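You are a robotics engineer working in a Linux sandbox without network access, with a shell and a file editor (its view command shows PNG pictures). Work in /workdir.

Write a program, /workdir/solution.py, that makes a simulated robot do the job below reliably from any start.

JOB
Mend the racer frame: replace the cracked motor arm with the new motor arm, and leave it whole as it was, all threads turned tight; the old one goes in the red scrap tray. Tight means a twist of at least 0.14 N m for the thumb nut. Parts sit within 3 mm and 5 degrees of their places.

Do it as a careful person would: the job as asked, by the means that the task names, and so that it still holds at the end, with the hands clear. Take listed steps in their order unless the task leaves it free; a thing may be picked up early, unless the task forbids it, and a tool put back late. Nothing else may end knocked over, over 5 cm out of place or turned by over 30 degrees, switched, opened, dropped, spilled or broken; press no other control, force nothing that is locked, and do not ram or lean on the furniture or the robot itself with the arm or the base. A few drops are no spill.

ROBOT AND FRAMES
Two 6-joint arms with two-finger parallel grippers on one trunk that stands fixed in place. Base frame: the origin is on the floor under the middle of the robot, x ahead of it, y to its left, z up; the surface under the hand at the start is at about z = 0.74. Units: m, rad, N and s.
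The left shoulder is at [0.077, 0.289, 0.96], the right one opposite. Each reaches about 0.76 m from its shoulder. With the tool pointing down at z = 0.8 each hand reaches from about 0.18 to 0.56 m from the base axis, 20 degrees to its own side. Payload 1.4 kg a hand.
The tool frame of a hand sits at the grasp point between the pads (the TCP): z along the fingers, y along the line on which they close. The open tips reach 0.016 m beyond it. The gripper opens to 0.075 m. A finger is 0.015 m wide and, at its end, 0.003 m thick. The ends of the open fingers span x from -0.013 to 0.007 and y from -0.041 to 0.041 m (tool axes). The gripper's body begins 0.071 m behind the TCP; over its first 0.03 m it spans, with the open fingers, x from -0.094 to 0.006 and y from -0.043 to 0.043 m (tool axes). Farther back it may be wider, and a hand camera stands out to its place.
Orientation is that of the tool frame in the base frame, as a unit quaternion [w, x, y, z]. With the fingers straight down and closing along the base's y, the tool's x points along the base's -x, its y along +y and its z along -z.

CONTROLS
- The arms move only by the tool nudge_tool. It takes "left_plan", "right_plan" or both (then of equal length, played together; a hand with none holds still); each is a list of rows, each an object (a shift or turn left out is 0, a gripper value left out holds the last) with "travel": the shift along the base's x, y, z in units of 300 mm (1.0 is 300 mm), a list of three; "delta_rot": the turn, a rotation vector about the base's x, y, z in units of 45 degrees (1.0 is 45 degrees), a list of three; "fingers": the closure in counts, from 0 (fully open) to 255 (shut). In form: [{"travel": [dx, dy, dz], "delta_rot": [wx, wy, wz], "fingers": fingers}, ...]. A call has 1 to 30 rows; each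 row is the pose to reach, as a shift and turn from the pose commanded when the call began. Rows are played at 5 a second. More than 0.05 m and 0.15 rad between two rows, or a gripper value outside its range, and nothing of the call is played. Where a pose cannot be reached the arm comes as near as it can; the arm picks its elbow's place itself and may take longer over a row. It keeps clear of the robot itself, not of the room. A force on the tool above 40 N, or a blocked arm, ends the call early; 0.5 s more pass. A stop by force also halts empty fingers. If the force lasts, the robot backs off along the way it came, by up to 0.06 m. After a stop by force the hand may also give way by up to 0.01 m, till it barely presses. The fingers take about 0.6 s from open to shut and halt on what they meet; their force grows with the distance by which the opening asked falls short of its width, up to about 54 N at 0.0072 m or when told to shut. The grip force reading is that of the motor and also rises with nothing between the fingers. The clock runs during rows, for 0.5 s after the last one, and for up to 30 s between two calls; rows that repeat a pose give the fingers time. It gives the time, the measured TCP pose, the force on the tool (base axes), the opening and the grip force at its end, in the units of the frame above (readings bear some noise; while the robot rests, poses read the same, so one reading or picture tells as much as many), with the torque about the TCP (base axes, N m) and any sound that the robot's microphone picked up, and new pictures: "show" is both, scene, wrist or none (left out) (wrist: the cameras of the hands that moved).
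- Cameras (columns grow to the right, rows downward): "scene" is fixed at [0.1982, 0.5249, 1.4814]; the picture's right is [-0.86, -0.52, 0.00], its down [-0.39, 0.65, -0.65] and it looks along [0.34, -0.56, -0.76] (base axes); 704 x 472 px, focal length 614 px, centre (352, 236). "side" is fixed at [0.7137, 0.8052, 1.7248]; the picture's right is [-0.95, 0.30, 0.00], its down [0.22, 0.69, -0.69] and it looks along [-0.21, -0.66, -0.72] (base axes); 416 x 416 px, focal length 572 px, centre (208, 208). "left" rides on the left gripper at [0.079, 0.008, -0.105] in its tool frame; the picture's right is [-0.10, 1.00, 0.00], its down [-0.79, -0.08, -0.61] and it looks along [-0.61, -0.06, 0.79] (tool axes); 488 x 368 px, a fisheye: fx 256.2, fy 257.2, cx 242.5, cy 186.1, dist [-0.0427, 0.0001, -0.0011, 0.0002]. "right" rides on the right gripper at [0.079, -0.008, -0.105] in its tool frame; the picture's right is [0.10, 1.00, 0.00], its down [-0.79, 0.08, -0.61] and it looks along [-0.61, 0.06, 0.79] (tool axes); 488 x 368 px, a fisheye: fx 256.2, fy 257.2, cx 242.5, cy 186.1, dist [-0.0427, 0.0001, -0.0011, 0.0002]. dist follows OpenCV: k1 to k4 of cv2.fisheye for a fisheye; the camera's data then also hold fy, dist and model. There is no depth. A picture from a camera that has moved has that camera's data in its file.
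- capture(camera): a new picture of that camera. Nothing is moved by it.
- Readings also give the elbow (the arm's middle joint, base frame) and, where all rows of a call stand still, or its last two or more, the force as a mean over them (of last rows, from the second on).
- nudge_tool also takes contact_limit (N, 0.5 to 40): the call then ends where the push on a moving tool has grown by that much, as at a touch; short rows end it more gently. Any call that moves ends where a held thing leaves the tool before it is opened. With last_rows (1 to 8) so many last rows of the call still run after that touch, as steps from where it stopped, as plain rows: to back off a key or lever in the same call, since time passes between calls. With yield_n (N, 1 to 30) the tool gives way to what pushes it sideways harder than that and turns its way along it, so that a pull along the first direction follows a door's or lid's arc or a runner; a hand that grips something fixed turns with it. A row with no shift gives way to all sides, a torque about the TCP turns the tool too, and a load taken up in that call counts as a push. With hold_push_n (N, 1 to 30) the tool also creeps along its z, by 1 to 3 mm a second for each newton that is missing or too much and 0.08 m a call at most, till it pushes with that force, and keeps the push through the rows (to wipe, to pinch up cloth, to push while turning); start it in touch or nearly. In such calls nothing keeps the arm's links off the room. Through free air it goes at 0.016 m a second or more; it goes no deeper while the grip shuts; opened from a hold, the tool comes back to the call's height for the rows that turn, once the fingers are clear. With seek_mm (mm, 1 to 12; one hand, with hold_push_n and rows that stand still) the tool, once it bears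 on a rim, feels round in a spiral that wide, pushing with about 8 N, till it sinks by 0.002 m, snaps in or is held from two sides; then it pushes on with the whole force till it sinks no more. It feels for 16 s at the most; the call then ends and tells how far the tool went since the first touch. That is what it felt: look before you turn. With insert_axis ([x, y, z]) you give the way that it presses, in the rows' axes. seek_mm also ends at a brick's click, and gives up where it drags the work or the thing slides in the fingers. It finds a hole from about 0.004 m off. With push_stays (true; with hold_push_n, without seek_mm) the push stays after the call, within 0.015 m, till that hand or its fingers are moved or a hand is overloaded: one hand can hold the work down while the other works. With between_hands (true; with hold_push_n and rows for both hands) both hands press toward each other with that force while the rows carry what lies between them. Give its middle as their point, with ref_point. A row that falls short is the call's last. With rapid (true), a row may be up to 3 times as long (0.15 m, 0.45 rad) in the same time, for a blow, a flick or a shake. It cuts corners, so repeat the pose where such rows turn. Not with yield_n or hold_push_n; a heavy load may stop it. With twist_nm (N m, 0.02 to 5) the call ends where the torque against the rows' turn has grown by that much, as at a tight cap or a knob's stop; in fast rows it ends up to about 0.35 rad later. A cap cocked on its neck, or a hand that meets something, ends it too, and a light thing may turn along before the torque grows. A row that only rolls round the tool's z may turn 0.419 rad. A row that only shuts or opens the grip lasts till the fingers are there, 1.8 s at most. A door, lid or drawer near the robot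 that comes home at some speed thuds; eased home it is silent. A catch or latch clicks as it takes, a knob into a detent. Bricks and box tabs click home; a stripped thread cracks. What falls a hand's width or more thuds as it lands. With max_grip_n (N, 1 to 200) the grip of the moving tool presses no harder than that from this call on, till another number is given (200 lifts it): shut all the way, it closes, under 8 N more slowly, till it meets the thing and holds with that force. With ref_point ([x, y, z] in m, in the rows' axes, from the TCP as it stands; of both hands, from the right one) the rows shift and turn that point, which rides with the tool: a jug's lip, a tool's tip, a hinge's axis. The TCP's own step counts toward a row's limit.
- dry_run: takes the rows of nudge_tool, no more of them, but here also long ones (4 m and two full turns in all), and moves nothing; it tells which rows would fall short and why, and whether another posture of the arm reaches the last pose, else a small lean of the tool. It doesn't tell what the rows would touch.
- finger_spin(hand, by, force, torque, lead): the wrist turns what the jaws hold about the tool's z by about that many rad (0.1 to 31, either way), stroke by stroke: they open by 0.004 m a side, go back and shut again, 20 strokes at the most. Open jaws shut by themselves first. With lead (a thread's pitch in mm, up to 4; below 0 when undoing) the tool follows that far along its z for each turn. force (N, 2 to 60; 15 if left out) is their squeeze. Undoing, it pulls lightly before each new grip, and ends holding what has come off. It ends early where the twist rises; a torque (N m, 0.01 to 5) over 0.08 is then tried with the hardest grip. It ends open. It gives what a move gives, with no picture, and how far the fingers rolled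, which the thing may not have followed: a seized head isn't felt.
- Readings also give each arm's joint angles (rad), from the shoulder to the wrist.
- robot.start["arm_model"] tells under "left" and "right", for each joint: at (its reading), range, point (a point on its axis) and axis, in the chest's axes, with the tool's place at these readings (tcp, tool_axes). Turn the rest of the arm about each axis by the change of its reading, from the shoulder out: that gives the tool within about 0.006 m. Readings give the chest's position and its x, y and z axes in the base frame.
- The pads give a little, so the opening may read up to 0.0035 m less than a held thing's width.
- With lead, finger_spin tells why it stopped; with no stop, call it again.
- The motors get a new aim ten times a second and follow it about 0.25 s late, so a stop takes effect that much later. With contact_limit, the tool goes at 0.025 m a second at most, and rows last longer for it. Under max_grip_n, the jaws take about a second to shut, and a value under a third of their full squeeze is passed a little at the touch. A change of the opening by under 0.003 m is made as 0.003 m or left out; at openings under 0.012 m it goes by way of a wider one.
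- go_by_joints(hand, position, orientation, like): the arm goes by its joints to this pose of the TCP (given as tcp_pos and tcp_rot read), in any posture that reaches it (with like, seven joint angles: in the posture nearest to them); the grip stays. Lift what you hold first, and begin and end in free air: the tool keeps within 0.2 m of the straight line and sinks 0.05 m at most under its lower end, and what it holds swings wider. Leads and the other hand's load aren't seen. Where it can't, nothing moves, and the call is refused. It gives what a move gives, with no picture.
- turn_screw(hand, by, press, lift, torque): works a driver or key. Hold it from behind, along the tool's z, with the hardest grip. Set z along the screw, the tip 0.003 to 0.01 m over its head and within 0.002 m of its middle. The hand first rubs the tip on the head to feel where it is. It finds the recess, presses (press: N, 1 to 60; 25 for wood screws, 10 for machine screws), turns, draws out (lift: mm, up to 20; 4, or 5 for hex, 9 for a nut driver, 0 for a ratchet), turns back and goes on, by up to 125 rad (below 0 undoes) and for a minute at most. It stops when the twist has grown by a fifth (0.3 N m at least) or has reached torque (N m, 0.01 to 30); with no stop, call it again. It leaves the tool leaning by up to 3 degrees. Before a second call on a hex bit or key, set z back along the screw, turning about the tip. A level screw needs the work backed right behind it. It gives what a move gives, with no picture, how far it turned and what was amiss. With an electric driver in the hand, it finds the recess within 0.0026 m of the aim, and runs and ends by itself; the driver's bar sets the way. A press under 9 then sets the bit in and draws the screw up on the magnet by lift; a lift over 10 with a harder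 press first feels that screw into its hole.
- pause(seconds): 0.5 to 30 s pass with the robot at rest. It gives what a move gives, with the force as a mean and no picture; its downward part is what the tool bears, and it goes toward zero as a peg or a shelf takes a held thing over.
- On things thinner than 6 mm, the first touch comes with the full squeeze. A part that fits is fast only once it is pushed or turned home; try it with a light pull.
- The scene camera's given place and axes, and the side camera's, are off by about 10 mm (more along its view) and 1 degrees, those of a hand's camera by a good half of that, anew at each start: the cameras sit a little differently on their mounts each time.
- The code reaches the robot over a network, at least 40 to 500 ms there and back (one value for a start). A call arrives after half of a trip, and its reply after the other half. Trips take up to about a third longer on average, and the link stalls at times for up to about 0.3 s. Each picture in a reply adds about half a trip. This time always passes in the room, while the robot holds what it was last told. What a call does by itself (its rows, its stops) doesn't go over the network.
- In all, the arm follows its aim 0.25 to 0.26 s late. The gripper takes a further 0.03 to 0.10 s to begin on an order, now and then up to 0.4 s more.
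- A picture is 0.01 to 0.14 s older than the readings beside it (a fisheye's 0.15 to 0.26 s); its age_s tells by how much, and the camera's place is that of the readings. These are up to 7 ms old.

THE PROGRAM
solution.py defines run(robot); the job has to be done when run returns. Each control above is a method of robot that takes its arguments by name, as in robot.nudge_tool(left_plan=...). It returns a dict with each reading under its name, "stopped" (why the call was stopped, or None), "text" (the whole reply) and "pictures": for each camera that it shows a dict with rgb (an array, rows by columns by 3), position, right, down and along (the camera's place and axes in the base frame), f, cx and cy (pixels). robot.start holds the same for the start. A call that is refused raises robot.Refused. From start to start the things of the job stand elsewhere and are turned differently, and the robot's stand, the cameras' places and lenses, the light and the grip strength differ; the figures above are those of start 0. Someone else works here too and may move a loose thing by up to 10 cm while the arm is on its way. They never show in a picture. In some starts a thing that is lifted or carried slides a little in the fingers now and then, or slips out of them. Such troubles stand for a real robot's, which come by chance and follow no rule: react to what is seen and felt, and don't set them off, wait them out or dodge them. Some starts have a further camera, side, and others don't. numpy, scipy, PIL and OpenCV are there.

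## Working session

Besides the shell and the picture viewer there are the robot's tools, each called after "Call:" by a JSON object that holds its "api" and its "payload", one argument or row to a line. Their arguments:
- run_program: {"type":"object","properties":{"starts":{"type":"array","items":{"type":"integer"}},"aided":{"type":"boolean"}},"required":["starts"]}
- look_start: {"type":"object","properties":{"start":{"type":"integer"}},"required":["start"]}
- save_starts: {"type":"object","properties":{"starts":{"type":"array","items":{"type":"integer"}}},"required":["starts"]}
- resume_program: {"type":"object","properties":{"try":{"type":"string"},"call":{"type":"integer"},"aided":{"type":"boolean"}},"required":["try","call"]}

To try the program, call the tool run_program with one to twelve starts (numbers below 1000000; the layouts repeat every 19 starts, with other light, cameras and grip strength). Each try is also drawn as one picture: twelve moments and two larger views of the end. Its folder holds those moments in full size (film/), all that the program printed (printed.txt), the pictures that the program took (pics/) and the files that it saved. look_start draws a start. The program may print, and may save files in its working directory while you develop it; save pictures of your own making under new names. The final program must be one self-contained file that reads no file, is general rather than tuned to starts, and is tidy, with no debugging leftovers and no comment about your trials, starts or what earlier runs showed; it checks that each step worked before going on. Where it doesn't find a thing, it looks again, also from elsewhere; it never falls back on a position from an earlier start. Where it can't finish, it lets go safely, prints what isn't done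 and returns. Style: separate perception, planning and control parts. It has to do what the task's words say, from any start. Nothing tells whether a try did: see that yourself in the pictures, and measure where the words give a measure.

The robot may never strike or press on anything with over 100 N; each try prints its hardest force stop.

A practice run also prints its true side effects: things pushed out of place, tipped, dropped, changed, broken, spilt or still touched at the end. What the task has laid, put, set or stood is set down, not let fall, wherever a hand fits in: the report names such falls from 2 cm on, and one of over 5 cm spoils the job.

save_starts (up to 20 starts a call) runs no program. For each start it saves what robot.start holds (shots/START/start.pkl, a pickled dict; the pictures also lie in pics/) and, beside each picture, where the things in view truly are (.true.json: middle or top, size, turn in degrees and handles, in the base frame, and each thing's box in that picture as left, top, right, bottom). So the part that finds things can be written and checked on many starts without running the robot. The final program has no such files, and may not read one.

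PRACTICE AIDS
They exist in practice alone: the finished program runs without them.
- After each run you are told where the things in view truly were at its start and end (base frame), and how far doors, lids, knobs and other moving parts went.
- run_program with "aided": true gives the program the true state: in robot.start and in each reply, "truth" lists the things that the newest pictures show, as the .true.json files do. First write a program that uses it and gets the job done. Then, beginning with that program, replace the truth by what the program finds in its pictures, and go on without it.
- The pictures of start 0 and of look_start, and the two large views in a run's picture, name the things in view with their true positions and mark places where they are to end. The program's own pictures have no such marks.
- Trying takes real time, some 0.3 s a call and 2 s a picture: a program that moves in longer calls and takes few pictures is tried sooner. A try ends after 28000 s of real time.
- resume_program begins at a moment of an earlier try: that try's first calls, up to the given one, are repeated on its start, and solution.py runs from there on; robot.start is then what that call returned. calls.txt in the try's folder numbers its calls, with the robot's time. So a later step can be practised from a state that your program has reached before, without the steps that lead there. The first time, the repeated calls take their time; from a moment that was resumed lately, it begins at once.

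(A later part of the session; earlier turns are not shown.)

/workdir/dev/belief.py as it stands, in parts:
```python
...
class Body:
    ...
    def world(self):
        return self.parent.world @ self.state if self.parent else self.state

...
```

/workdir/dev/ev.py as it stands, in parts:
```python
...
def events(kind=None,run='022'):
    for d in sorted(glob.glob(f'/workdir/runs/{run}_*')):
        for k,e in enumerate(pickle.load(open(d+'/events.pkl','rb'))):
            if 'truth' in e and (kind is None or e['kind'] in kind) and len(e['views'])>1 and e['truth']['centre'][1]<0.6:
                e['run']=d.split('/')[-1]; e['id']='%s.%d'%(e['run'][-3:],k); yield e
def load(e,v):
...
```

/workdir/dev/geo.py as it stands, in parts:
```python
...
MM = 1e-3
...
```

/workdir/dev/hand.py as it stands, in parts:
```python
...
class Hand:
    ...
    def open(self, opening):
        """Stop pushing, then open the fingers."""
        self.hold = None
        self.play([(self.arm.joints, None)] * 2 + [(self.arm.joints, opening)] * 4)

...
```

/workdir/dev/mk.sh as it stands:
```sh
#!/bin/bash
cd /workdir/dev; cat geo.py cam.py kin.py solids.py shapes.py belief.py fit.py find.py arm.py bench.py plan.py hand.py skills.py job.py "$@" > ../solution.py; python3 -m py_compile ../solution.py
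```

```bash
cd /workdir/dev; ./mk.sh; wc -l ../solution.py; cat dbg.py; cat opt.py; cat all.py
```

```text
1903 ../solution.py
LOG=open('dbg.txt','w',buffering=1)
def dp(*a): print(*a,file=LOG)
class SystemExit_(Exception): pass
class Rec:
    def __init__(s,r): s._r=r; s.start=r.start; s.Refused=r.Refused; s.n=0; s.last=r.start; s.pics={}
    def __getattr__(s,name):
        if name.startswith('_'): raise AttributeError(name)
        def f(**kw):
            o=getattr(s._r,name)(**kw); s.n+=1
            if 'clock' in o or 'truth' in o: s.last=o
            s.pics.update(o.get('pictures',{}))
            if o.get('stopped'): dp('   [%d] STOPPED'%s.n,o['stopped'])
            for l in o['text'].split('\n'):
                if l and ('out of reach' in l or not l.startswith(('left','right','chest','clock','taken'))): dp('   [%d] >'%s.n,l[:300])
            return o
        return f
CENTRES={'motor arm':(69.5,0,17.5),'cracked motor arm':(69.5,0,17.5),'clamp plate':(0,0,10),'thumb nut':(0,0,8),'scrap tray':(0,0,14)}
def terr(R,part):
    c=carry(part.world,np.array(CENTRES[part.kind.name])*MM); T=[t for t in R.last.get('truth',[]) if t['name']==part.kind.name]
    if not T: return ''
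    t=min(T,key=lambda t:np.linalg.norm(t['centre']-c))
    return ' | %s true %s y%.0f t%.0f err %s'%(part.kind.name[:5],(np.array(t['centre'])*1000-(0,0,740)).round().astype(int),t['yaw'],t.get('tilt',0),(c-t['centre'])/MM)
def instrument(R,rep):
    B=rep.bench; os.makedirs('snaps',exist_ok=True)
    def wrap_(cls,name,post):
        old=getattr(cls,name)
        def f(self,*a,**k):
            r=old(self,*a,**k); post(self,r,*a,**k); return r
        setattr(cls,name,f)
    def pre(cls,*ns):
        for name in ns:
            def mk(old,name):
                def f(self,*a,**k):
                    dp('[%d] -- %s'%(R.n,name)); return old(self,*a,**k)
                return f
            setattr(cls,name,mk(getattr(cls,name),name))
    pre(Handler,'seek','close_in','take_hold','draw_out','let_go','set_down','park','offer','rest','look_at')
    pre(NutDriver,'start_on_thread','run_down','tighten'); pre(Hand,'wait')
    wrap_(NutDriver,'catch_thread',lambda s,r,*a: dp('    catch ->',r))
    wrap_(Bench,'see_fallen',lambda s,r,name,part: dp('    fallen ->',r,fp(part.world),terr(R,part)))
    old_obs=Bench.observe
    LAST=[]
    wrap_(Sighting,'confirm',lambda s,r,*a,**k: LAST.append(sshow(B,s,r)))
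    def obs(self,name,target=None):
        before=snap(rep); LAST.clear(); reaches=None; r=old_obs(self,name,target); load=self.load_of(name); A=self.arms[name]
        s='[%d] %s tip %s w%.1f F%s %s'%(R.n,'ok ' if r else 'BAD',fp(A.world@pose((0,0,0.016),TOOL_DOWN))[:4],A.opening/MM,np.array(R.last.get(name+'_force',[0])),' '.join(LAST))
        if load: s+=' held %s'%fp(inverse(self.body.world)@raised(load.world,0.74))+terr(R,load)
        elif isinstance(target,Part): s+=(' h %.2f'%(target.state[2,3]/MM-33) if target.kind is NUT and target.parent else '')+terr(R,target)
        dp(s)
        P=dict(R.pics[name]); P['rgb']=cv2.imencode('.png',np.asarray(P['rgb']))[1]
        pickle.dump((before,snap(rep),name,None if target is None else self.belief.nodes.index(target),reaches,P,R.last.get('truth')),open('snaps/%04d.pkl'%R.n,'wb'))
        return r
    Bench.observe=obs
    wrap_(Bench,'search',lambda s,r,name,part,*a,**k: dp('    search',name,part.kind.name,'%.2f'%r[0],fp(r[1])))
    wrap_(Bench,'register',lambda s,r,name: dp('    register',name,r))
    wrap_(Planner,'hold',lambda s,r,*a,**k: dp('    hold',r and (r.arm.side,round(r.heading/DEG),round(r.lean/DEG))))
    wrap_(Planner,'sweep',lambda s,r,*a,**k: dp('    sweep',np.array([r.lean,r.low,r.high])/DEG))
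    wrap_(Planner,'parking',lambda s,r,*a,**k: dp('    parking',None if r is None else fp(r)))
    wrap_(Bench,'parting',lambda s,r,*a: dp('[%d] height %.1f racer lift %.1f'%(R.n,r[0]/MM,r[1]/MM),[(t['centre'],t.get('tilt')) for t in R.last.get('truth',[]) if t['name']=='racer body']))
    wrap_(Handler,'offer',lambda s,r,*a: dp('    offer ->',np.array(r)/MM))
    wrap_(NutDriver,'stroke',lambda s,r,*a: dp('      turns %.2f'%s.turns))
    RAW=open('raw.pkl','wb')
    old_play=Hand.play
    def play(self,rows,show='wrist',**k):
        old_play(self,rows,show,**k)
        pickle.dump((R.n,self.side,self.aim_joints,self.arm.joints,{k:v for k,v in self.reply.items() if k not in('pictures','text')}),RAW); RAW.flush()
        if show=='none': dp('[%d]     T %s F %s w%.1f g%.0f'%(R.n,self.reply[self.side+'_torque'],self.reply[self.side+'_force'],self.arm.opening/MM,self.reply[self.side+'_gripper_force']))
    Hand.play=play
def run(robot):
    R=Rec(robot); first=0; S=None
    if robot.start['clock']>1:
        cands=[pickle.load(open(f,'rb')) for f in sorted(glob.glob('/workdir/runs/*/step*.pkl'),reverse=True)]
        S=[c for c in cands if c['clock']==robot.start['clock'] and c['pos']==robot.start['left_tcp_pos']][0]
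        R.start=pickle.load(open(S['start'],'rb')); first=S['k']; R.n=S['n']
    else: pickle.dump(robot.start,open('start.pkl','wb'))
    R.pics.update(R.start['pictures'])
    rep=Repair(R); instrument(R,rep)
    if S: unsnap(rep,S['snap'])
    drops=dict(globals().get('DROPS',{}).get(int(os.getcwd().split('start')[-1]) if 'start' in os.getcwd() else -1,{})); old_travel=Hand.travel
    def travel(self,goal,opening=None):
        if self.hold and k in drops:
            up,dx,dy=drops.pop(k); part=self.hold.part; dp('[%d] INJECT DROP'%R.n)
            if up is None: old_travel(self,goal,opening); up=1
            top=pose((dx*MM,dy*MM,up*MM))@self.arm.world; rows=self.rows_along(between(self.arm.world,raised(top,0.02),0.012))
            self.hold=None; m=max(1,round(up/12))
            self.play([(j,None if i<m else (part.kind.width+10)*MM) for i,(j,_) in enumerate(rows[:m+2])]+[(rows[m+1][0],None)]*4)
            part.lose()
            rep.handler.refresh(); dp('[%d] DROPPED'%R.n,[(t['name'],t['centre'],t['yaw'],t.get('tilt')) for t in R.last['truth'] if t['name']==part.kind.name])
            self.wait(); dp('[%d] DROPPED'%R.n,[(t['name'],t['centre'],t['yaw'],t.get('tilt')) for t in R.last['truth'] if t['name']==part.kind.name])
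            if globals().get('STOP_AT_DROP'): raise SystemExit_()
            raise Setback(f"the {part.kind.name} slipped out of the fingers")
        old_travel(self,goal,opening)
    Hand.travel=travel
    for k,(name,step) in list(enumerate(rep.steps()+[('withdraw',rep.withdraw)]))[first:]:
        if k>=globals().get('STOP',99): return
        for attempt in range(globals().get('TRIES',6)):
            if R.n and 'clock' in R.last: pickle.dump(dict(k=k,n=R.n,clock=R.last['clock'],pos=R.last['left_tcp_pos'],snap=snap(rep),start=S['start'] if S else os.path.abspath('start.pkl')),open('step%04d.pkl'%R.n,'wb'))
            dp('[%d] ==== STEP %d %s'%(R.n,k,name))
            try:
                step(); break
            except SystemExit_:
                pickle.dump(dict(k=k,n=R.n,clock=R.last['clock'],pos=R.last['left_tcp_pos'],snap=snap(rep),start=S['start'] if S else os.path.abspath('start.pkl')),open('step%04d.pkl'%R.n,'wb')); return
            except (Setback,robot.Refused) as e:
                dp('[%d] SETBACK'%R.n,e); print('[%d] step %d:'%(R.n,k),e)
        else:
            print('NOT DONE',name); return
    print('done',R.n)
TRIES=5
DROPS={103:{3:(25,0,0)},108:{3:(30,-6,6),5:(None,0,0)},112:{4:(25,0,0)},106:{4:(20,0,-8),6:(None,4,3)},109:{5:(None,5,-6),7:(25,0,0)},101:{6:(None,0,0),8:(35,0,0)}}
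for _f in ('geo','cam','kin','solids','shapes','belief','fit','find','arm','bench','plan','hand','skills','job','dv'): exec(compile(open(f'/workdir/dev/{_f}.py').read(),_f+'.py','exec'))
from mont import mont
def shot(n):
    st=pickle.load(open(f'/workdir/shots/{n}/start.pkl','rb'))
    th=[t for f in glob.glob(f'/workdir/shots/{n}/pics/*.true.json') for t in json.load(open(f))['things']]
    b=[t for t in th if t['name']=='racer body'][0]; a=[t for t in th if t['name']=='motor arm' and t['centre'][2]<0.77][0]; tr=[t for t in th if t['name']=='scrap tray'][0]
    return st,b,a,tr
class Fake:
    Refused=Exception
    def __init__(s,start): s.start=start
_reps={}
def state(run,n,after=True):
    d=glob.glob(f'/workdir/runs/{run}*')[0]
    if d not in _reps:
        f=d+'/start.pkl'
        if not os.path.exists(f): f=pickle.load(open(sorted(glob.glob(d+'/step*.pkl'))[0],'rb'))['start']
        _reps[d]=Repair(Fake(pickle.load(open(f,'rb'))))
    rep=_reps[d]; b,a,name,t,reaches,P,truth=pickle.load(open(d+'/snaps/%04d.pkl'%n,'rb'))
    unsnap(rep,a if after else b); P['rgb']=cv2.imdecode(P['rgb'],1); B=rep.bench; B.views[name]=View(P)
    return rep,B,name,(None if t is None else B.belief.nodes[t]),reaches,truth
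```

Call:
{"api": "run_program", "payload": {
  "starts": [126,127,128,129,130,131,132,133,134,135,136,137]
}}

```text
start 126: the program ran to its end; ended at 1256 s after 330 calls; force stops 0; side effects: none; picture: runs/023_start126/film.png
truly, at the start (base frame, m): motor arm middle [0.529, 0.051, 0.78], turned -45.0 degrees; motor arm middle [0.529, 0.149, 0.78], turned 45.0 degrees; motor arm middle [0.431, 0.149, 0.78], turned 135.0 degrees; motor arm middle [0.313, 0.333, 0.757], turned 179.0 degrees; clamp plate middle [0.48, 0.1, 0.779], turned -90.0 degrees; thumb nut middle [0.428, 0.1, 0.781], turned -90.0 degrees; thumb nut middle [0.532, 0.1, 0.781], turned -90.0 degrees; cracked motor arm middle [0.431, 0.051, 0.78], turned -135.0 degrees; red scrap tray top [0.47, -0.15, 0.744], turned -90.0 degrees; receiver box middle [0.265, 0.12, 0.755], turned -96.0 degrees; scrap tray middle [0.47, -0.15, 0.754], turned -90.0 degrees; racer body middle [0.48, 0.1, 0.763], turned -90.0 degrees
truly, at the end (base frame, m): motor arm middle [0.528, 0.05, 0.78], turned -47.0 degrees; motor arm middle [0.531, 0.148, 0.78], turned 44.0 degrees; motor arm middle [0.431, 0.15, 0.78], turned 134.0 degrees; motor arm middle [0.431, 0.052, 0.78], turned -136.0 degrees; clamp plate middle [0.48, 0.1, 0.779], turned -91.0 degrees; thumb nut middle [0.428, 0.101, 0.781], turned -88.0 degrees; thumb nut middle [0.532, 0.099, 0.781], turned -118.0 degrees; cracked motor arm middle [0.474, -0.152, 0.761], turned -89.0 degrees; red scrap tray top [0.478, -0.15, 0.744], turned -90.0 degrees; receiver box middle [0.265, 0.12, 0.755], turned -96.0 degrees; scrap tray middle [0.478, -0.15, 0.754], turned -90.0 degrees; racer body middle [0.48, 0.1, 0.763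], turned -91.0 degrees
The racer is mended.

start 127: the program ran to its end; ended at 1366 s after 423 calls; force stops 0; side effects: none; picture: runs/023_start127/film.png
truly, at the start (base frame, m): motor arm middle [0.579, 0.051, 0.78], turned -45.0 degrees; motor arm middle [0.579, 0.149, 0.78], turned 45.0 degrees; motor arm middle [0.481, 0.149, 0.78], turned 135.0 degrees; motor arm middle [0.511, 0.445, 0.757], turned -68.0 degrees; clamp plate middle [0.53, 0.1, 0.779], turned -90.0 degrees; thumb nut middle [0.478, 0.1, 0.781], turned -90.0 degrees; thumb nut middle [0.582, 0.1, 0.781], turned -90.0 degrees; cracked motor arm middle [0.481, 0.051, 0.78], turned -135.0 degrees; red scrap tray top [0.52, -0.15, 0.744], turned -90.0 degrees; receiver box middle [0.315, 0.12, 0.755], turned -96.0 degrees; racer body middle [0.53, 0.1, 0.763], turned -90.0 degrees; scrap tray middle [0.52, -0.15, 0.754], turned -90.0 degrees
truly, at the end (base frame, m): motor arm middle [0.577, 0.05, 0.78], turned -47.0 degrees; motor arm middle [0.58, 0.148, 0.78], turned 43.0 degrees; motor arm middle [0.481, 0.149, 0.78], turned 135.0 degrees; motor arm middle [0.48, 0.052, 0.78], turned -137.0 degrees; clamp plate middle [0.529, 0.1, 0.779], turned -91.0 degrees; thumb nut middle [0.478, 0.101, 0.781], turned -99.0 degrees; thumb nut middle [0.582, 0.099, 0.781], turned -145.0 degrees; cracked motor arm middle [0.52, -0.152, 0.761], turned -90.0 degrees; red scrap tray top [0.522, -0.149, 0.744], turned -90.0 degrees; receiver box middle [0.315, 0.12, 0.755], turned -96.0 degrees; scrap tray middle [0.522, -0.149, 0.754], turned -90.0 degrees; racer body middle [0.53, 0.1, 0.763], turned -91.0 degrees
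The racer is mended.

start 128: the program ran to its end; ended at 1226 s after 327 calls; force stops 0; side effects: none; picture: runs/023_start128/film.png
truly, at the start (base frame, m): motor arm middle [0.529, 0.151, 0.78], turned -45.0 degrees; motor arm middle [0.529, 0.249, 0.78], turned 45.0 degrees; motor arm middle [0.431, 0.249, 0.78], turned 135.0 degrees; motor arm middle [0.441, 0.393, 0.757], turned 116.0 degrees; clamp plate middle [0.48, 0.2, 0.779], turned -90.0 degrees; thumb nut middle [0.428, 0.2, 0.781], turned -90.0 degrees; thumb nut middle [0.532, 0.2, 0.781], turned -90.0 degrees; cracked motor arm middle [0.431, 0.151, 0.78], turned -135.0 degrees; red scrap tray top [0.47, -0.05, 0.744], turned -90.0 degrees; receiver box middle [0.265, 0.22, 0.755], turned -96.0 degrees; racer body middle [0.48, 0.2, 0.763], turned -90.0 degrees; scrap tray middle [0.47, -0.05, 0.754], turned -90.0 degrees; leaflet middle [0.694, 0.191, 0.873], turned -89.0 degrees
truly, at the end (base frame, m): motor arm middle [0.528, 0.15, 0.78], turned -46.0 degrees; motor arm middle [0.528, 0.249, 0.78], turned 46.0 degrees; motor arm middle [0.432, 0.25, 0.78], turned 134.0 degrees; motor arm middle [0.429, 0.152, 0.78], turned -137.0 degrees; clamp plate middle [0.48, 0.199, 0.779], turned -91.0 degrees; thumb nut middle [0.428, 0.201, 0.781], turned -99.0 degrees; thumb nut middle [0.532, 0.199, 0.781], turned -88.0 degrees; cracked motor arm middle [0.472, -0.052, 0.761], turned -90.0 degrees; red scrap tray top [0.468, -0.049, 0.744], turned -90.0 degrees; receiver box middle [0.265, 0.22, 0.755], turned -96.0 degrees; racer body middle [0.48, 0.2, 0.763], turned -91.0 degrees; scrap tray middle [0.468, -0.049, 0.754], turned -90.0 degrees
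The racer is mended.

start 129: the program ran to its end; ended at 1319 s after 377 calls; force stops 0; side effects: none; picture: runs/023_start129/film.png
truly, at the start (base frame, m): motor arm middle [0.529, 0.101, 0.78], turned -45.0 degrees; motor arm middle [0.529, 0.199, 0.78], turned 45.0 degrees; motor arm middle [0.431, 0.199, 0.78], turned 135.0 degrees; motor arm middle [0.512, 0.337, 0.757], turned -53.0 degrees; clamp plate middle [0.48, 0.15, 0.779], turned -90.0 degrees; thumb nut middle [0.428, 0.15, 0.781], turned -90.0 degrees; thumb nut middle [0.532, 0.15, 0.781], turned -90.0 degrees; cracked motor arm middle [0.431, 0.101, 0.78], turned -135.0 degrees; red scrap tray top [0.47, -0.1, 0.744], turned -90.0 degrees; receiver box middle [0.265, 0.17, 0.755], turned -96.0 degrees; scrap tray middle [0.47, -0.1, 0.754], turned -90.0 degrees; racer body middle [0.48, 0.15, 0.763], turned -90.0 degrees
truly, at the end (base frame, m): motor arm middle [0.529, 0.1, 0.78], turned -45.0 degrees; motor arm middle [0.529, 0.199, 0.78], turned 46.0 degrees; motor arm middle [0.431, 0.199, 0.78], turned 134.0 degrees; motor arm middle [0.429, 0.102, 0.78], turned -137.0 degrees; clamp plate middle [0.479, 0.15, 0.779], turned -91.0 degrees; thumb nut middle [0.428, 0.151, 0.781], turned -88.0 degrees; thumb nut middle [0.532, 0.149, 0.781], turned -87.0 degrees; cracked motor arm middle [0.466, -0.099, 0.761], turned -90.0 degrees; red scrap tray top [0.467, -0.094, 0.744], turned -90.0 degrees; receiver box middle [0.265, 0.17, 0.755], turned -96.0 degrees; racer body middle [0.48, 0.15, 0.763], turned -91.0 degrees; scrap tray middle [0.467, -0.094, 0.754], turned -90.0 degrees
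The racer is mended.

start 130: the program ran to its end; ended at 1281 s after 378 calls; force stops 0; side effects: none; picture: runs/023_start130/film.png
truly, at the start (base frame, m): motor arm middle [0.529, 0.001, 0.78], turned -45.0 degrees; motor arm middle [0.529, 0.099, 0.78], turned 45.0 degrees; motor arm middle [0.431, 0.099, 0.78], turned 135.0 degrees; motor arm middle [0.537, 0.252, 0.757], turned -112.0 degrees; clamp plate middle [0.48, 0.05, 0.779], turned -90.0 degrees; thumb nut middle [0.428, 0.05, 0.781], turned -90.0 degrees; thumb nut middle [0.532, 0.05, 0.781], turned -90.0 degrees; cracked motor arm middle [0.431, 0.001, 0.78], turned -135.0 degrees; red scrap tray top [0.47, -0.2, 0.744], turned -90.0 degrees; receiver box middle [0.265, 0.07, 0.755], turned -96.0 degrees; racer body middle [0.48, 0.05, 0.763], turned -90.0 degrees; scrap tray middle [0.47, -0.2, 0.754], turned -90.0 degrees
truly, at the end (base frame, m): motor arm middle [0.529, 0.001, 0.78], turned -45.0 degrees; motor arm middle [0.53, 0.099, 0.78], turned 45.0 degrees; motor arm middle [0.431, 0.099, 0.78], turned 135.0 degrees; motor arm middle [0.431, 0.001, 0.78], turned -136.0 degrees; clamp plate middle [0.479, 0.05, 0.779], turned -91.0 degrees; thumb nut middle [0.428, 0.051, 0.781], turned -103.0 degrees; thumb nut middle [0.532, 0.049, 0.781], turned 7.0 degrees; cracked motor arm middle [0.467, -0.203, 0.761], turned 90.0 degrees; red scrap tray top [0.47, -0.2, 0.744], turned -90.0 degrees; scrap tray middle [0.47, -0.2, 0.754], turned -90.0 degrees; receiver box middle [0.246, 0.067, 0.755], turned -91.0 degrees; racer body middle [0.48, 0.05, 0.763], turned -91.0 degrees
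Setback while fitting the new arm: the motor arm slipped out of the fingers.
Setback while screwing a thumb nut on: the thumb nut was not where it was expected.
Setback while screwing a thumb nut on: the fingers did not get around the thumb nut.
The racer is mended.

start 131: the program ran to its end; ended at 1364 s after 376 calls; force stops 0; side effects: none; picture: runs/023_start131/film.png
truly, at the start (base frame, m): motor arm middle [0.579, 0.051, 0.78], turned -45.0 degrees; motor arm middle [0.579, 0.149, 0.78], turned 45.0 degrees; motor arm middle [0.481, 0.149, 0.78], turned 135.0 degrees; motor arm middle [0.454, 0.282, 0.757], turned 148.0 degrees; clamp plate middle [0.53, 0.1, 0.779], turned -90.0 degrees; thumb nut middle [0.478, 0.1, 0.781], turned -90.0 degrees; thumb nut middle [0.582, 0.1, 0.781], turned -90.0 degrees; cracked motor arm middle [0.481, 0.051, 0.78], turned -135.0 degrees; red scrap tray top [0.52, -0.15, 0.744], turned -90.0 degrees; receiver box middle [0.315, 0.12, 0.755], turned -96.0 degrees; racer body middle [0.53, 0.1, 0.763], turned -90.0 degrees; scrap tray middle [0.52, -0.15, 0.754], turned -90.0 degrees
truly, at the end (base frame, m): motor arm middle [0.578, 0.05, 0.78], turned -47.0 degrees; motor arm middle [0.581, 0.147, 0.78], turned 42.0 degrees; motor arm middle [0.482, 0.149, 0.78], turned 135.0 degrees; motor arm middle [0.481, 0.052, 0.78], turned -136.0 degrees; clamp plate middle [0.53, 0.099, 0.779], turned -91.0 degrees; thumb nut middle [0.478, 0.101, 0.781], turned -95.0 degrees; thumb nut middle [0.582, 0.099, 0.781], turned -138.0 degrees; cracked motor arm middle [0.523, -0.15, 0.761], turned -90.0 degrees; red scrap tray top [0.525, -0.148, 0.744], turned -90.0 degrees; receiver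 box middle [0.315, 0.12, 0.755], turned -96.0 degrees; scrap tray middle [0.525, -0.148, 0.754], turned -90.0 degrees; racer body middle [0.53, 0.1, 0.763], turned -91.0 degrees
Setback while screwing a thumb nut on: the thumb nut was not where it was expected.
The racer is mended.

start 132: the program ran to its end; ended at 1299 s after 406 calls; force stops 0; side effects: none; picture: runs/023_start132/film.png
truly, at the start (base frame, m): motor arm middle [0.529, 0.001, 0.78], turned -45.0 degrees; motor arm middle [0.529, 0.099, 0.78], turned 45.0 degrees; motor arm middle [0.431, 0.099, 0.78], turned 135.0 degrees; motor arm middle [0.566, 0.369, 0.757], turned -124.0 degrees; clamp plate middle [0.48, 0.05, 0.779], turned -90.0 degrees; thumb nut middle [0.428, 0.05, 0.781], turned -90.0 degrees; thumb nut middle [0.532, 0.05, 0.781], turned -90.0 degrees; cracked motor arm middle [0.431, 0.001, 0.78], turned -135.0 degrees; red scrap tray top [0.47, -0.2, 0.744], turned -90.0 degrees; receiver box middle [0.265, 0.07, 0.755], turned -96.0 degrees; scrap tray middle [0.47, -0.2, 0.754], turned -90.0 degrees; racer body middle [0.48, 0.05, 0.763], turned -90.0 degrees
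truly, at the end (base frame, m): motor arm middle [0.527, 0.0, 0.78], turned -47.0 degrees; motor arm middle [0.529, 0.099, 0.78], turned 46.0 degrees; motor arm middle [0.431, 0.099, 0.78], turned 135.0 degrees; motor arm middle [0.43, 0.002, 0.78], turned -136.0 degrees; clamp plate middle [0.479, 0.049, 0.779], turned -91.0 degrees; thumb nut middle [0.428, 0.051, 0.781], turned -89.0 degrees; thumb nut middle [0.532, 0.049, 0.781], turned -130.0 degrees; cracked motor arm middle [0.463, -0.2, 0.761], turned 90.0 degrees; red scrap tray top [0.462, -0.2, 0.744], turned -90.0 degrees; scrap tray middle [0.462, -0.2, 0.754], turned -90.0 degrees; receiver box middle [0.265, 0.07, 0.755], turned -96.0 degrees; racer body middle [0.48, 0.05, 0.763], turned -91.0 degrees
The racer is mended.

start 133: the program ran to its end; ended at 1371 s after 396 calls; force stops 0; side effects: none; picture: runs/023_start133/film.png
truly, at the start (base frame, m): motor arm middle [0.579, 0.001, 0.78], turned -45.0 degrees; motor arm middle [0.579, 0.099, 0.78], turned 45.0 degrees; motor arm middle [0.481, 0.099, 0.78], turned 135.0 degrees; motor arm middle [0.464, 0.253, 0.757], turned -74.0 degrees; clamp plate middle [0.53, 0.05, 0.779], turned -90.0 degrees; thumb nut middle [0.478, 0.05, 0.781], turned -90.0 degrees; thumb nut middle [0.582, 0.05, 0.781], turned -90.0 degrees; cracked motor arm middle [0.481, 0.001, 0.78], turned -135.0 degrees; red scrap tray top [0.52, -0.2, 0.744], turned -90.0 degrees; receiver box middle [0.315, 0.07, 0.755], turned -96.0 degrees; racer body middle [0.53, 0.05, 0.763], turned -90.0 degrees; scrap tray middle [0.52, -0.2, 0.754], turned -90.0 degrees
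truly, at the end (base frame, m): motor arm middle [0.578, 0.0, 0.78], turned -47.0 degrees; motor arm middle [0.581, 0.097, 0.78], turned 42.0 degrees; motor arm middle [0.481, 0.099, 0.78], turned 135.0 degrees; motor arm middle [0.481, 0.001, 0.78], turned -135.0 degrees; clamp plate middle [0.53, 0.05, 0.779], turned -91.0 degrees; thumb nut middle [0.478, 0.051, 0.781], turned -100.0 degrees; thumb nut middle [0.582, 0.049, 0.781], turned -148.0 degrees; cracked motor arm middle [0.52, -0.203, 0.761], turned 90.0 degrees; red scrap tray top [0.524, -0.2, 0.744], turned -90.0 degrees; receiver box middle [0.315, 0.07, 0.755], turned -96.0 degrees; scrap tray middle [0.524, -0.2, 0.754], turned -90.0 degrees; racer body middle [0.53, 0.05, 0.763], turned -91.0 degrees
The racer is mended.

start 134: the program ran to its end; ended at 1307 s after 356 calls; force stops 0; side effects: none; picture: runs/023_start134/film.png
truly, at the start (base frame, m): motor arm middle [0.529, 0.101, 0.78], turned -45.0 degrees; motor arm middle [0.529, 0.199, 0.78], turned 45.0 degrees; motor arm middle [0.431, 0.199, 0.78], turned 135.0 degrees; motor arm middle [0.431, 0.402, 0.757], turned -18.0 degrees; clamp plate middle [0.48, 0.15, 0.779], turned -90.0 degrees; thumb nut middle [0.428, 0.15, 0.781], turned -90.0 degrees; thumb nut middle [0.532, 0.15, 0.781], turned -90.0 degrees; cracked motor arm middle [0.431, 0.101, 0.78], turned -135.0 degrees; red scrap tray top [0.47, -0.1, 0.744], turned -90.0 degrees; scrap tray middle [0.47, -0.1, 0.754], turned -90.0 degrees; receiver box middle [0.265, 0.17, 0.755], turned -96.0 degrees; racer body middle [0.48, 0.15, 0.763], turned -90.0 degrees
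truly, at the end (base frame, m): motor arm middle [0.528, 0.1, 0.78], turned -46.0 degrees; motor arm middle [0.529, 0.199, 0.78], turned 45.0 degrees; motor arm middle [0.432, 0.2, 0.78], turned 133.0 degrees; motor arm middle [0.429, 0.102, 0.78], turned -137.0 degrees; clamp plate middle [0.479, 0.15, 0.779], turned -91.0 degrees; thumb nut middle [0.428, 0.151, 0.781], turned -87.0 degrees; thumb nut middle [0.532, 0.149, 0.781], turned -94.0 degrees; cracked motor arm middle [0.473, -0.1, 0.761], turned -90.0 degrees; red scrap tray top [0.47, -0.1, 0.744], turned -90.0 degrees; receiver box middle [0.265, 0.17, 0.755], turned -96.0 degrees; racer body middle [0.48, 0.15, 0.763], turned -91.0 degrees; scrap tray middle [0.47, -0.1, 0.754], turned -90.0 degrees
The racer is mended.

start 135: the program ran to its end; ended at 1215 s after 335 calls; force stops 0; side effects: none; picture: runs/023_start135/film.png
truly, at the start (base frame, m): motor arm middle [0.579, 0.101, 0.78], turned -45.0 degrees; motor arm middle [0.579, 0.199, 0.78], turned 45.0 degrees; motor arm middle [0.481, 0.199, 0.78], turned 135.0 degrees; motor arm middle [0.444, 0.424, 0.757], turned -127.0 degrees; clamp plate middle [0.53, 0.15, 0.779], turned -90.0 degrees; thumb nut middle [0.478, 0.15, 0.781], turned -90.0 degrees; thumb nut middle [0.582, 0.15, 0.781], turned -90.0 degrees; cracked motor arm middle [0.481, 0.101, 0.78], turned -135.0 degrees; red scrap tray top [0.52, -0.1, 0.744], turned -90.0 degrees; receiver box middle [0.315, 0.17, 0.755], turned -96.0 degrees; racer body middle [0.53, 0.15, 0.763], turned -90.0 degrees; scrap tray middle [0.52, -0.1, 0.754], turned -90.0 degrees
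truly, at the end (base frame, m): motor arm middle [0.578, 0.1, 0.78], turned -47.0 degrees; motor arm middle [0.58, 0.198, 0.78], turned 44.0 degrees; motor arm middle [0.481, 0.199, 0.78], turned 135.0 degrees; motor arm middle [0.48, 0.102, 0.78], turned -136.0 degrees; clamp plate middle [0.53, 0.15, 0.779], turned -91.0 degrees; thumb nut middle [0.478, 0.151, 0.781], turned -84.0 degrees; thumb nut middle [0.582, 0.149, 0.781], turned -127.0 degrees; cracked motor arm middle [0.517, -0.1, 0.761], turned -89.0 degrees; red scrap tray top [0.513, -0.099, 0.744], turned -90.0 degrees; receiver box middle [0.315, 0.17, 0.755], turned -96.0 degrees; racer body middle [0.53, 0.15, 0.763], turned -91.0 degrees; scrap tray middle [0.513, -0.099, 0.754], turned -90.0 degrees
The racer is mended.

start 136: the program ran to its end; ended at 1247 s after 352 calls; force stops 0; side effects: none; picture: runs/023_start136/film.png
truly, at the start (base frame, m): motor arm middle [0.529, 0.101, 0.78], turned -45.0 degrees; motor arm middle [0.529, 0.199, 0.78], turned 45.0 degrees; motor arm middle [0.431, 0.199, 0.78], turned 135.0 degrees; motor arm middle [0.515, 0.344, 0.757], turned -107.0 degrees; clamp plate middle [0.48, 0.15, 0.779], turned -90.0 degrees; thumb nut middle [0.428, 0.15, 0.781], turned -90.0 degrees; thumb nut middle [0.532, 0.15, 0.781], turned -90.0 degrees; cracked motor arm middle [0.431, 0.101, 0.78], turned -135.0 degrees; red scrap tray top [0.47, -0.1, 0.744], turned -90.0 degrees; receiver box middle [0.265, 0.17, 0.755], turned -96.0 degrees; racer body middle [0.48, 0.15, 0.763], turned -90.0 degrees; scrap tray middle [0.47, -0.1, 0.754], turned -90.0 degrees
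truly, at the end (base frame, m): motor arm middle [0.528, 0.1, 0.78], turned -46.0 degrees; motor arm middle [0.529, 0.199, 0.78], turned 46.0 degrees; motor arm middle [0.432, 0.2, 0.78], turned 134.0 degrees; motor arm middle [0.429, 0.102, 0.78], turned -137.0 degrees; clamp plate middle [0.479, 0.15, 0.779], turned -91.0 degrees; thumb nut middle [0.428, 0.151, 0.781], turned -76.0 degrees; thumb nut middle [0.532, 0.149, 0.781], turned -94.0 degrees; cracked motor arm middle [0.468, -0.101, 0.761], turned -90.0 degrees; red scrap tray top [0.468, -0.097, 0.744], turned -90.0 degrees; receiver box middle [0.265, 0.17, 0.755], turned -96.0 degrees; racer body middle [0.48, 0.15, 0.763], turned -91.0 degrees; scrap tray middle [0.468, -0.097, 0.754], turned -90.0 degrees
The racer is mended.

start 137: the program ran to its end; ended at 1211 s after 327 calls; force stops 0; side effects: none; picture: runs/023_start137/film.png
truly, at the start (base frame, m): motor arm middle [0.579, 0.101, 0.78], turned -45.0 degrees; motor arm middle [0.579, 0.199, 0.78], turned 45.0 degrees; motor arm middle [0.481, 0.199, 0.78], turned 135.0 degrees; motor arm middle [0.514, 0.387, 0.757], turned 166.0 degrees; clamp plate middle [0.53, 0.15, 0.779], turned -90.0 degrees; thumb nut middle [0.478, 0.15, 0.781], turned -90.0 degrees; thumb nut middle [0.582, 0.15, 0.781], turned -90.0 degrees; cracked motor arm middle [0.481, 0.101, 0.78], turned -135.0 degrees; red scrap tray top [0.52, -0.1, 0.744], turned -90.0 degrees; receiver box middle [0.315, 0.17, 0.755], turned -96.0 degrees; racer body middle [0.53, 0.15, 0.763], turned -90.0 degrees; scrap tray middle [0.52, -0.1, 0.754], turned -90.0 degrees
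truly, at the end (base frame, m): motor arm middle [0.578, 0.099, 0.78], turned -48.0 degrees; motor arm middle [0.581, 0.198, 0.78], turned 44.0 degrees; motor arm middle [0.481, 0.2, 0.78], turned 135.0 degrees; motor arm middle [0.479, 0.102, 0.78], turned -138.0 degrees; clamp plate middle [0.53, 0.15, 0.779], turned -91.0 degrees; thumb nut middle [0.478, 0.151, 0.781], turned -86.0 degrees; thumb nut middle [0.582, 0.149, 0.781], turned -127.0 degrees; cracked motor arm middle [0.52, -0.099, 0.761], turned -90.0 degrees; red scrap tray top [0.522, -0.097, 0.744], turned -90.0 degrees; receiver box middle [0.315, 0.17, 0.755], turned -96.0 degrees; racer body middle [0.53, 0.15, 0.763], turned -91.0 degrees; scrap tray middle [0.522, -0.097, 0.754], turned -90.0 degrees
The racer is mended.
```

```bash
cd /workdir/dev; cp ../solution.py fallback_023.py; mkdir -p old9; cp geo.py cam.py kin.py solids.py shapes.py belief.py fit.py find.py arm.py bench.py plan.py hand.py skills.py job.py dbg.py old9/; ls ../runs/023_start130 ../runs/023_start130/film | head -40; ls ../runs/023_start130/pics | wc -l; sed -n '225,300p' ../runs/023_start130/calls.txt | cut -c1-150
```

```text
../runs/023_start130:
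calls.txt
film
film.png
pics
printed.txt
solution.py

../runs/023_start130/film:
00_0s.png
01_57s.png
02_101s.png
03_179s.png
04_289s.png
05_451s.png
06_565s.png
07_683s.png
08_815s.png
09_972s.png
10_1039s.png
11_1281s.png
570
225 780.6 s nudge_tool
226 788.2 s nudge_tool
227 794.5 s nudge_tool
228 796.1 s nudge_tool
229 797.8 s nudge_tool
230 799.5 s nudge_tool
231 801.2 s nudge_tool
232 808.7 s nudge_tool
233 814.7 s nudge_tool
234 822.3 s nudge_tool
235 828.5 s nudge_tool
236 836.0 s nudge_tool
237 842.0 s nudge_tool
238 843.7 s nudge_tool
239 851.3 s nudge_tool
240 857.3 s nudge_tool
241 864.7 s nudge_tool
242 870.8 s nudge_tool
243 872.3 s nudge_tool
244 873.8 s nudge_tool
245 875.4 s nudge_tool
246 882.7 s nudge_tool
247 888.9 s nudge_tool
248 896.4 s nudge_tool
249 902.5 s nudge_tool
250 910.0 s nudge_tool
251 916.5 s nudge_tool
252 919.2 s nudge_tool
253 920.7 s nudge_tool
254 922.1 s nudge_tool
255 923.6 s nudge_tool
256 925.0 s nudge_tool
257 926.4 s nudge_tool
258 927.8 s nudge_tool
259 929.3 s nudge_tool
260 930.7 s nudge_tool
261 932.1 s nudge_tool
262 933.6 s nudge_tool
263 935.0 s nudge_tool
264 936.4 s nudge_tool
265 937.9 s nudge_tool
266 939.3 s nudge_tool
267 940.7 s nudge_tool
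268 946.8 s nudge_tool
269 949.5 s nudge_tool
270 951.0 s nudge_tool
271 952.5 s nudge_tool
272 953.9 s nudge_tool
273 955.3 s nudge_tool
274 956.7 s nudge_tool
275 958.8 s nudge_tool
276 961.0 s nudge_tool
277 962.2 s capture
278 962.4 s capture
279 965.2 s nudge_tool
280 967.1 s nudge_tool
281 971.1 s nudge_tool
282 971.6 s capture
283 971.8 s capture
284 974.4 s nudge_tool
285 976.1 s capture
286 976.3 s capture
287 979.8 s nudge_tool
288 982.6 s nudge_tool
289 985.5 s nudge_tool
290 986.5 s capture
291 986.7 s capture
292 991.0 s nudge_tool
293 993.4 s nudge_tool
294 996.2 s nudge_tool
295 997.7 s nudge_tool
296 999.0 s nudge_tool
297 1000.3 s nudge_tool
298 1003.0 s nudge_tool
299 1005.2 s nudge_tool
300 1012.5 s nudge_tool
```

View /workdir/runs/023_start130/film.png

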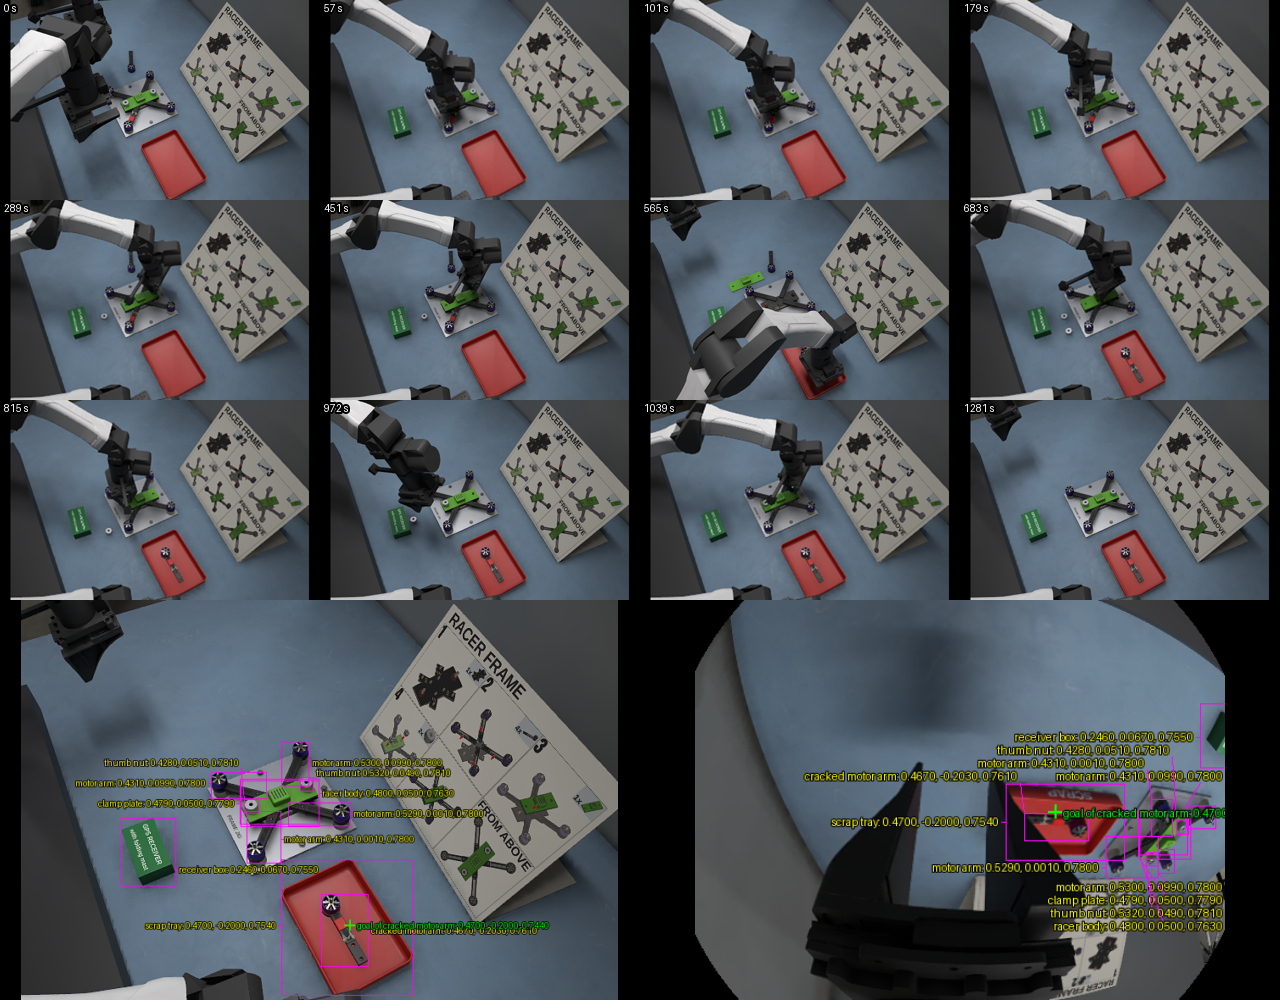

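```bash
cd /workdir/dev; cat dv.py | head -40; cat ed.py; python3 - <<'E'
import json,glob
for n in (0,3):
    th=[t for f in glob.glob(f'/workdir/shots/{n}/pics/*.true.json') for t in json.load(open(f))['things']]
    print([t for t in th if 'box' in t['name']][:1])
E
python3 - <<'E'
exec(open('/workdir/dev/ev.py').read().split("if __name__")[0])
for e in events(['thumb nut']):
    rep,B,name,part,t,c=load(e,1); print(e['id'],((c-B.jig.world[:3,3])/MM).round().astype(int),int(t.get('tilt',0)),len(e['views']),end=' | ')
E
```

```text
import pickle,glob,json,time,sys,os
np.set_printoptions(linewidth=220,suppress=True,precision=1)
U=np.array([MM,MM,MM,DEG,DEG,DEG])
def draw(B,name,sc=2,view=None):
    view=view or B.views[name]; bodies=B.things+B.covers(name)
    back=inverse(B.cameras[name].world); fr=np.array([back@b.world for b in bodies]); ol=Outline(view,[b.shape for b in bodies],fr,len(bodies))
    im=cv2.resize((255*(view.rgb[:,:,::-1]/255)**0.8).astype(np.uint8),None,fx=sc,fy=sc,interpolation=cv2.INTER_CUBIC)
    if len(ol.points):
        f,cl=ol.match(fr,1.5); g=ol.gaps(fr,f)[0]
        for p,gg,c in zip(view.project(ol.seen(fr)),g,cl):
            x,y=np.round((p+.5)*sc-.5).astype(int); im[max(y,0):y+1+(sc>1),max(x,0):x+1+(sc>1)]=(0,255,255) if abs(gg)<1 and c>.3 else (0,0,255)
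    return im
def names(B):
    n={B.jig:'jig',B.body:'body',B.plate:'plate',B.spare:'new',B.tray:'tray',B.table:'table'}
    n.update({p:'crk' if p.kind is CRACKED else 'a%d'%k for k,p in enumerate(B.fitted)}); n.update({p:'n%d'%k for k,p in enumerate(B.nuts)})
    return n
def sshow(B,S,ok):
    n=names(B); g=S.group
    s=('' if ok else '!')+('racer' if len(g)>1 else n.get(g[0],'?'))+' %d/%d'%(S.agreeing.sum(),S.expected.sum())
    if len(g)>1: s+=' ('+' '.join('%s %d/%d'%(n[b],a,e) for b,a,e in zip(g,S.agreeing,S.expected) if e and n[b] in ('n0','n1','new','plate','crk'))+')'
    return s
def fp(fr): return np.r_[fr[:3,3]/MM-(0,0,740),yaw_of(fr)/DEG,tilt_of(fr)/DEG]
def snap(rep):
    B=rep.bench; nodes=B.belief.nodes; ix=lambda n: None if n is None else nodes.index(n); H=rep.handler.hands
    return dict(doubt=B.belief.doubt.copy(),nodes=[{k:(ix(v) if k=='parent' else v.name if k=='kind' else v) for k,v in n.__dict__.items() if k in ('state','parent','placed','kind','joints','pictured_joints','read','opening')} for n in nodes],
      hands={s:(h.aim_joints,h.resting,h.hold and (ix(h.hold.part),h.hold.heading,h.hold.lean)) for s,h in H.items()},cracked=ix(rep.cracked),seat=rep.seat,turns=[d.turns for d in rep.drivers],sweeps=[d.sweep and (d.sweep.lean,d.sweep.low,d.sweep.high) for d in rep.drivers],squeezing={s:h.squeezing for s,h in H.items()},used=list(rep.handler.planner.used_places),failed=list(rep.handler.planner.failed_tools))
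def unsnap(rep,S):
    B=rep.bench; nodes=B.belief.nodes; B.belief.doubt=S['doubt'].copy(); K={k.name:k for k in (ARM,CRACKED,NUT,PLATE,TRAY)}
    for n,d in zip(nodes,S['nodes']):
        for k,v in d.items(): setattr(n,k,(None if v is None else nodes[v]) if k=='parent' else K[v] if k=='kind' else v)
        if 'kind' in d: n.shape=n.kind.shape
    for s,(aim,r,hold) in S['hands'].items():
        h=rep.handler.hands[s]; h.aim_joints,h.resting=aim,r; h.hold=hold and Hold(h.arm,nodes[hold[0]],*hold[1:])
    rep.cracked=None if S['cracked'] is None else nodes[S['cracked']]; rep.seat=S['seat']
    for d,t in zip(rep.drivers,S.get('turns',(0,0))): d.turns=t
    for d,t in zip(rep.drivers,S.get('sweeps',(None,None))): d.sweep=t and Sweep(*t)
    rep.handler.planner.used_places=list(S.get('used',[])); rep.handler.planner.failed_tools=list(S.get('failed',[]))
    for s,q in S.get('squeezing',{}).items(): rep.handler.hands[s].squeezing=q
def sub(f,a,b,n=1):
    s=open(f).read(); assert s.count(a)>=1,(f,a); assert n==0 or s.count(a)==1,(f,a,'not unique'); open(f,'w').write(s.replace(a,b))
def redef(f,name,new,indent='    '):
    """replace a def (with decorators kept) by new text"""
    import re
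    L=open(f).read().split('\n'); i=[k for k,l in enumerate(L) if l.startswith(indent+'def '+name+'(')]; assert len(i)==1,(f,name,i); i=i[0]; j=i+1
    while j<len(L) and (not L[j].strip() or L[j].startswith(indent+' ')): j+=1
    while not L[j-1].strip(): j-=1
    L[i:j]=new.strip('\n').split('\n') if new.strip() else []
    if not new.strip() and not L[i].strip(): del L[i]
    open(f,'w').write('\n'.join(L))
[{'name': 'receiver box', 'centre': [0.315, 0.07, 0.755], 'size': [0.1, 0.055, 0.03], 'yaw': -96.0, 'tilt': 0, 'foot_top_z': [0.74, 0.77], 'box': [266, 218, 303, 263]}]
[{'name': 'receiver box', 'centre': [0.265, 0.17, 0.755], 'size': [0.1, 0.055, 0.03], 'yaw': -96.0, 'tilt': 0, 'foot_top_z': [0.74, 0.77], 'box': [182, 159, 225, 188]}]
114.0 [-162   38    8] 180 3 | 114.1 [-45 -69  16] 59 3 | 115.0 [ 51 154   8] 180 3 | 115.1 [ 29 127   8] 180 3 | 116.0 [47 76 17] 90 3 | 116.1 [-103  216    8] 180 3 | 117.0 [-98 141   8] 180 3 | 117.1 [-177  -10    8] 180 3 | 118.0 [-19  56  16] 54 3 | 118.1 [-40 225   8] 0 3 | 119.0 [-24 139  11] 90 3 | 119.1 [-48 117   8] 0 3 | 120.0 [-51 276  11] 90 3 | 120.1 [ 32 139  11] 90 3 | 121.0 [-137  -40   11] 90 3 | 121.1 [26 76 14] 180 3 | 122.0 [-177   23    8] 0 3 | 122.1 [-74 -28  16] 29 3 | 123.0 [ 21 144  10] 54 3 | 124.0 [-192  274   10] 59 3 | 124.1 [  5 -39  17] 90 3 | 125.0 [ 60 140  10] 54 3 | 125.1 [-33  54  18] 103 3 | 
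```

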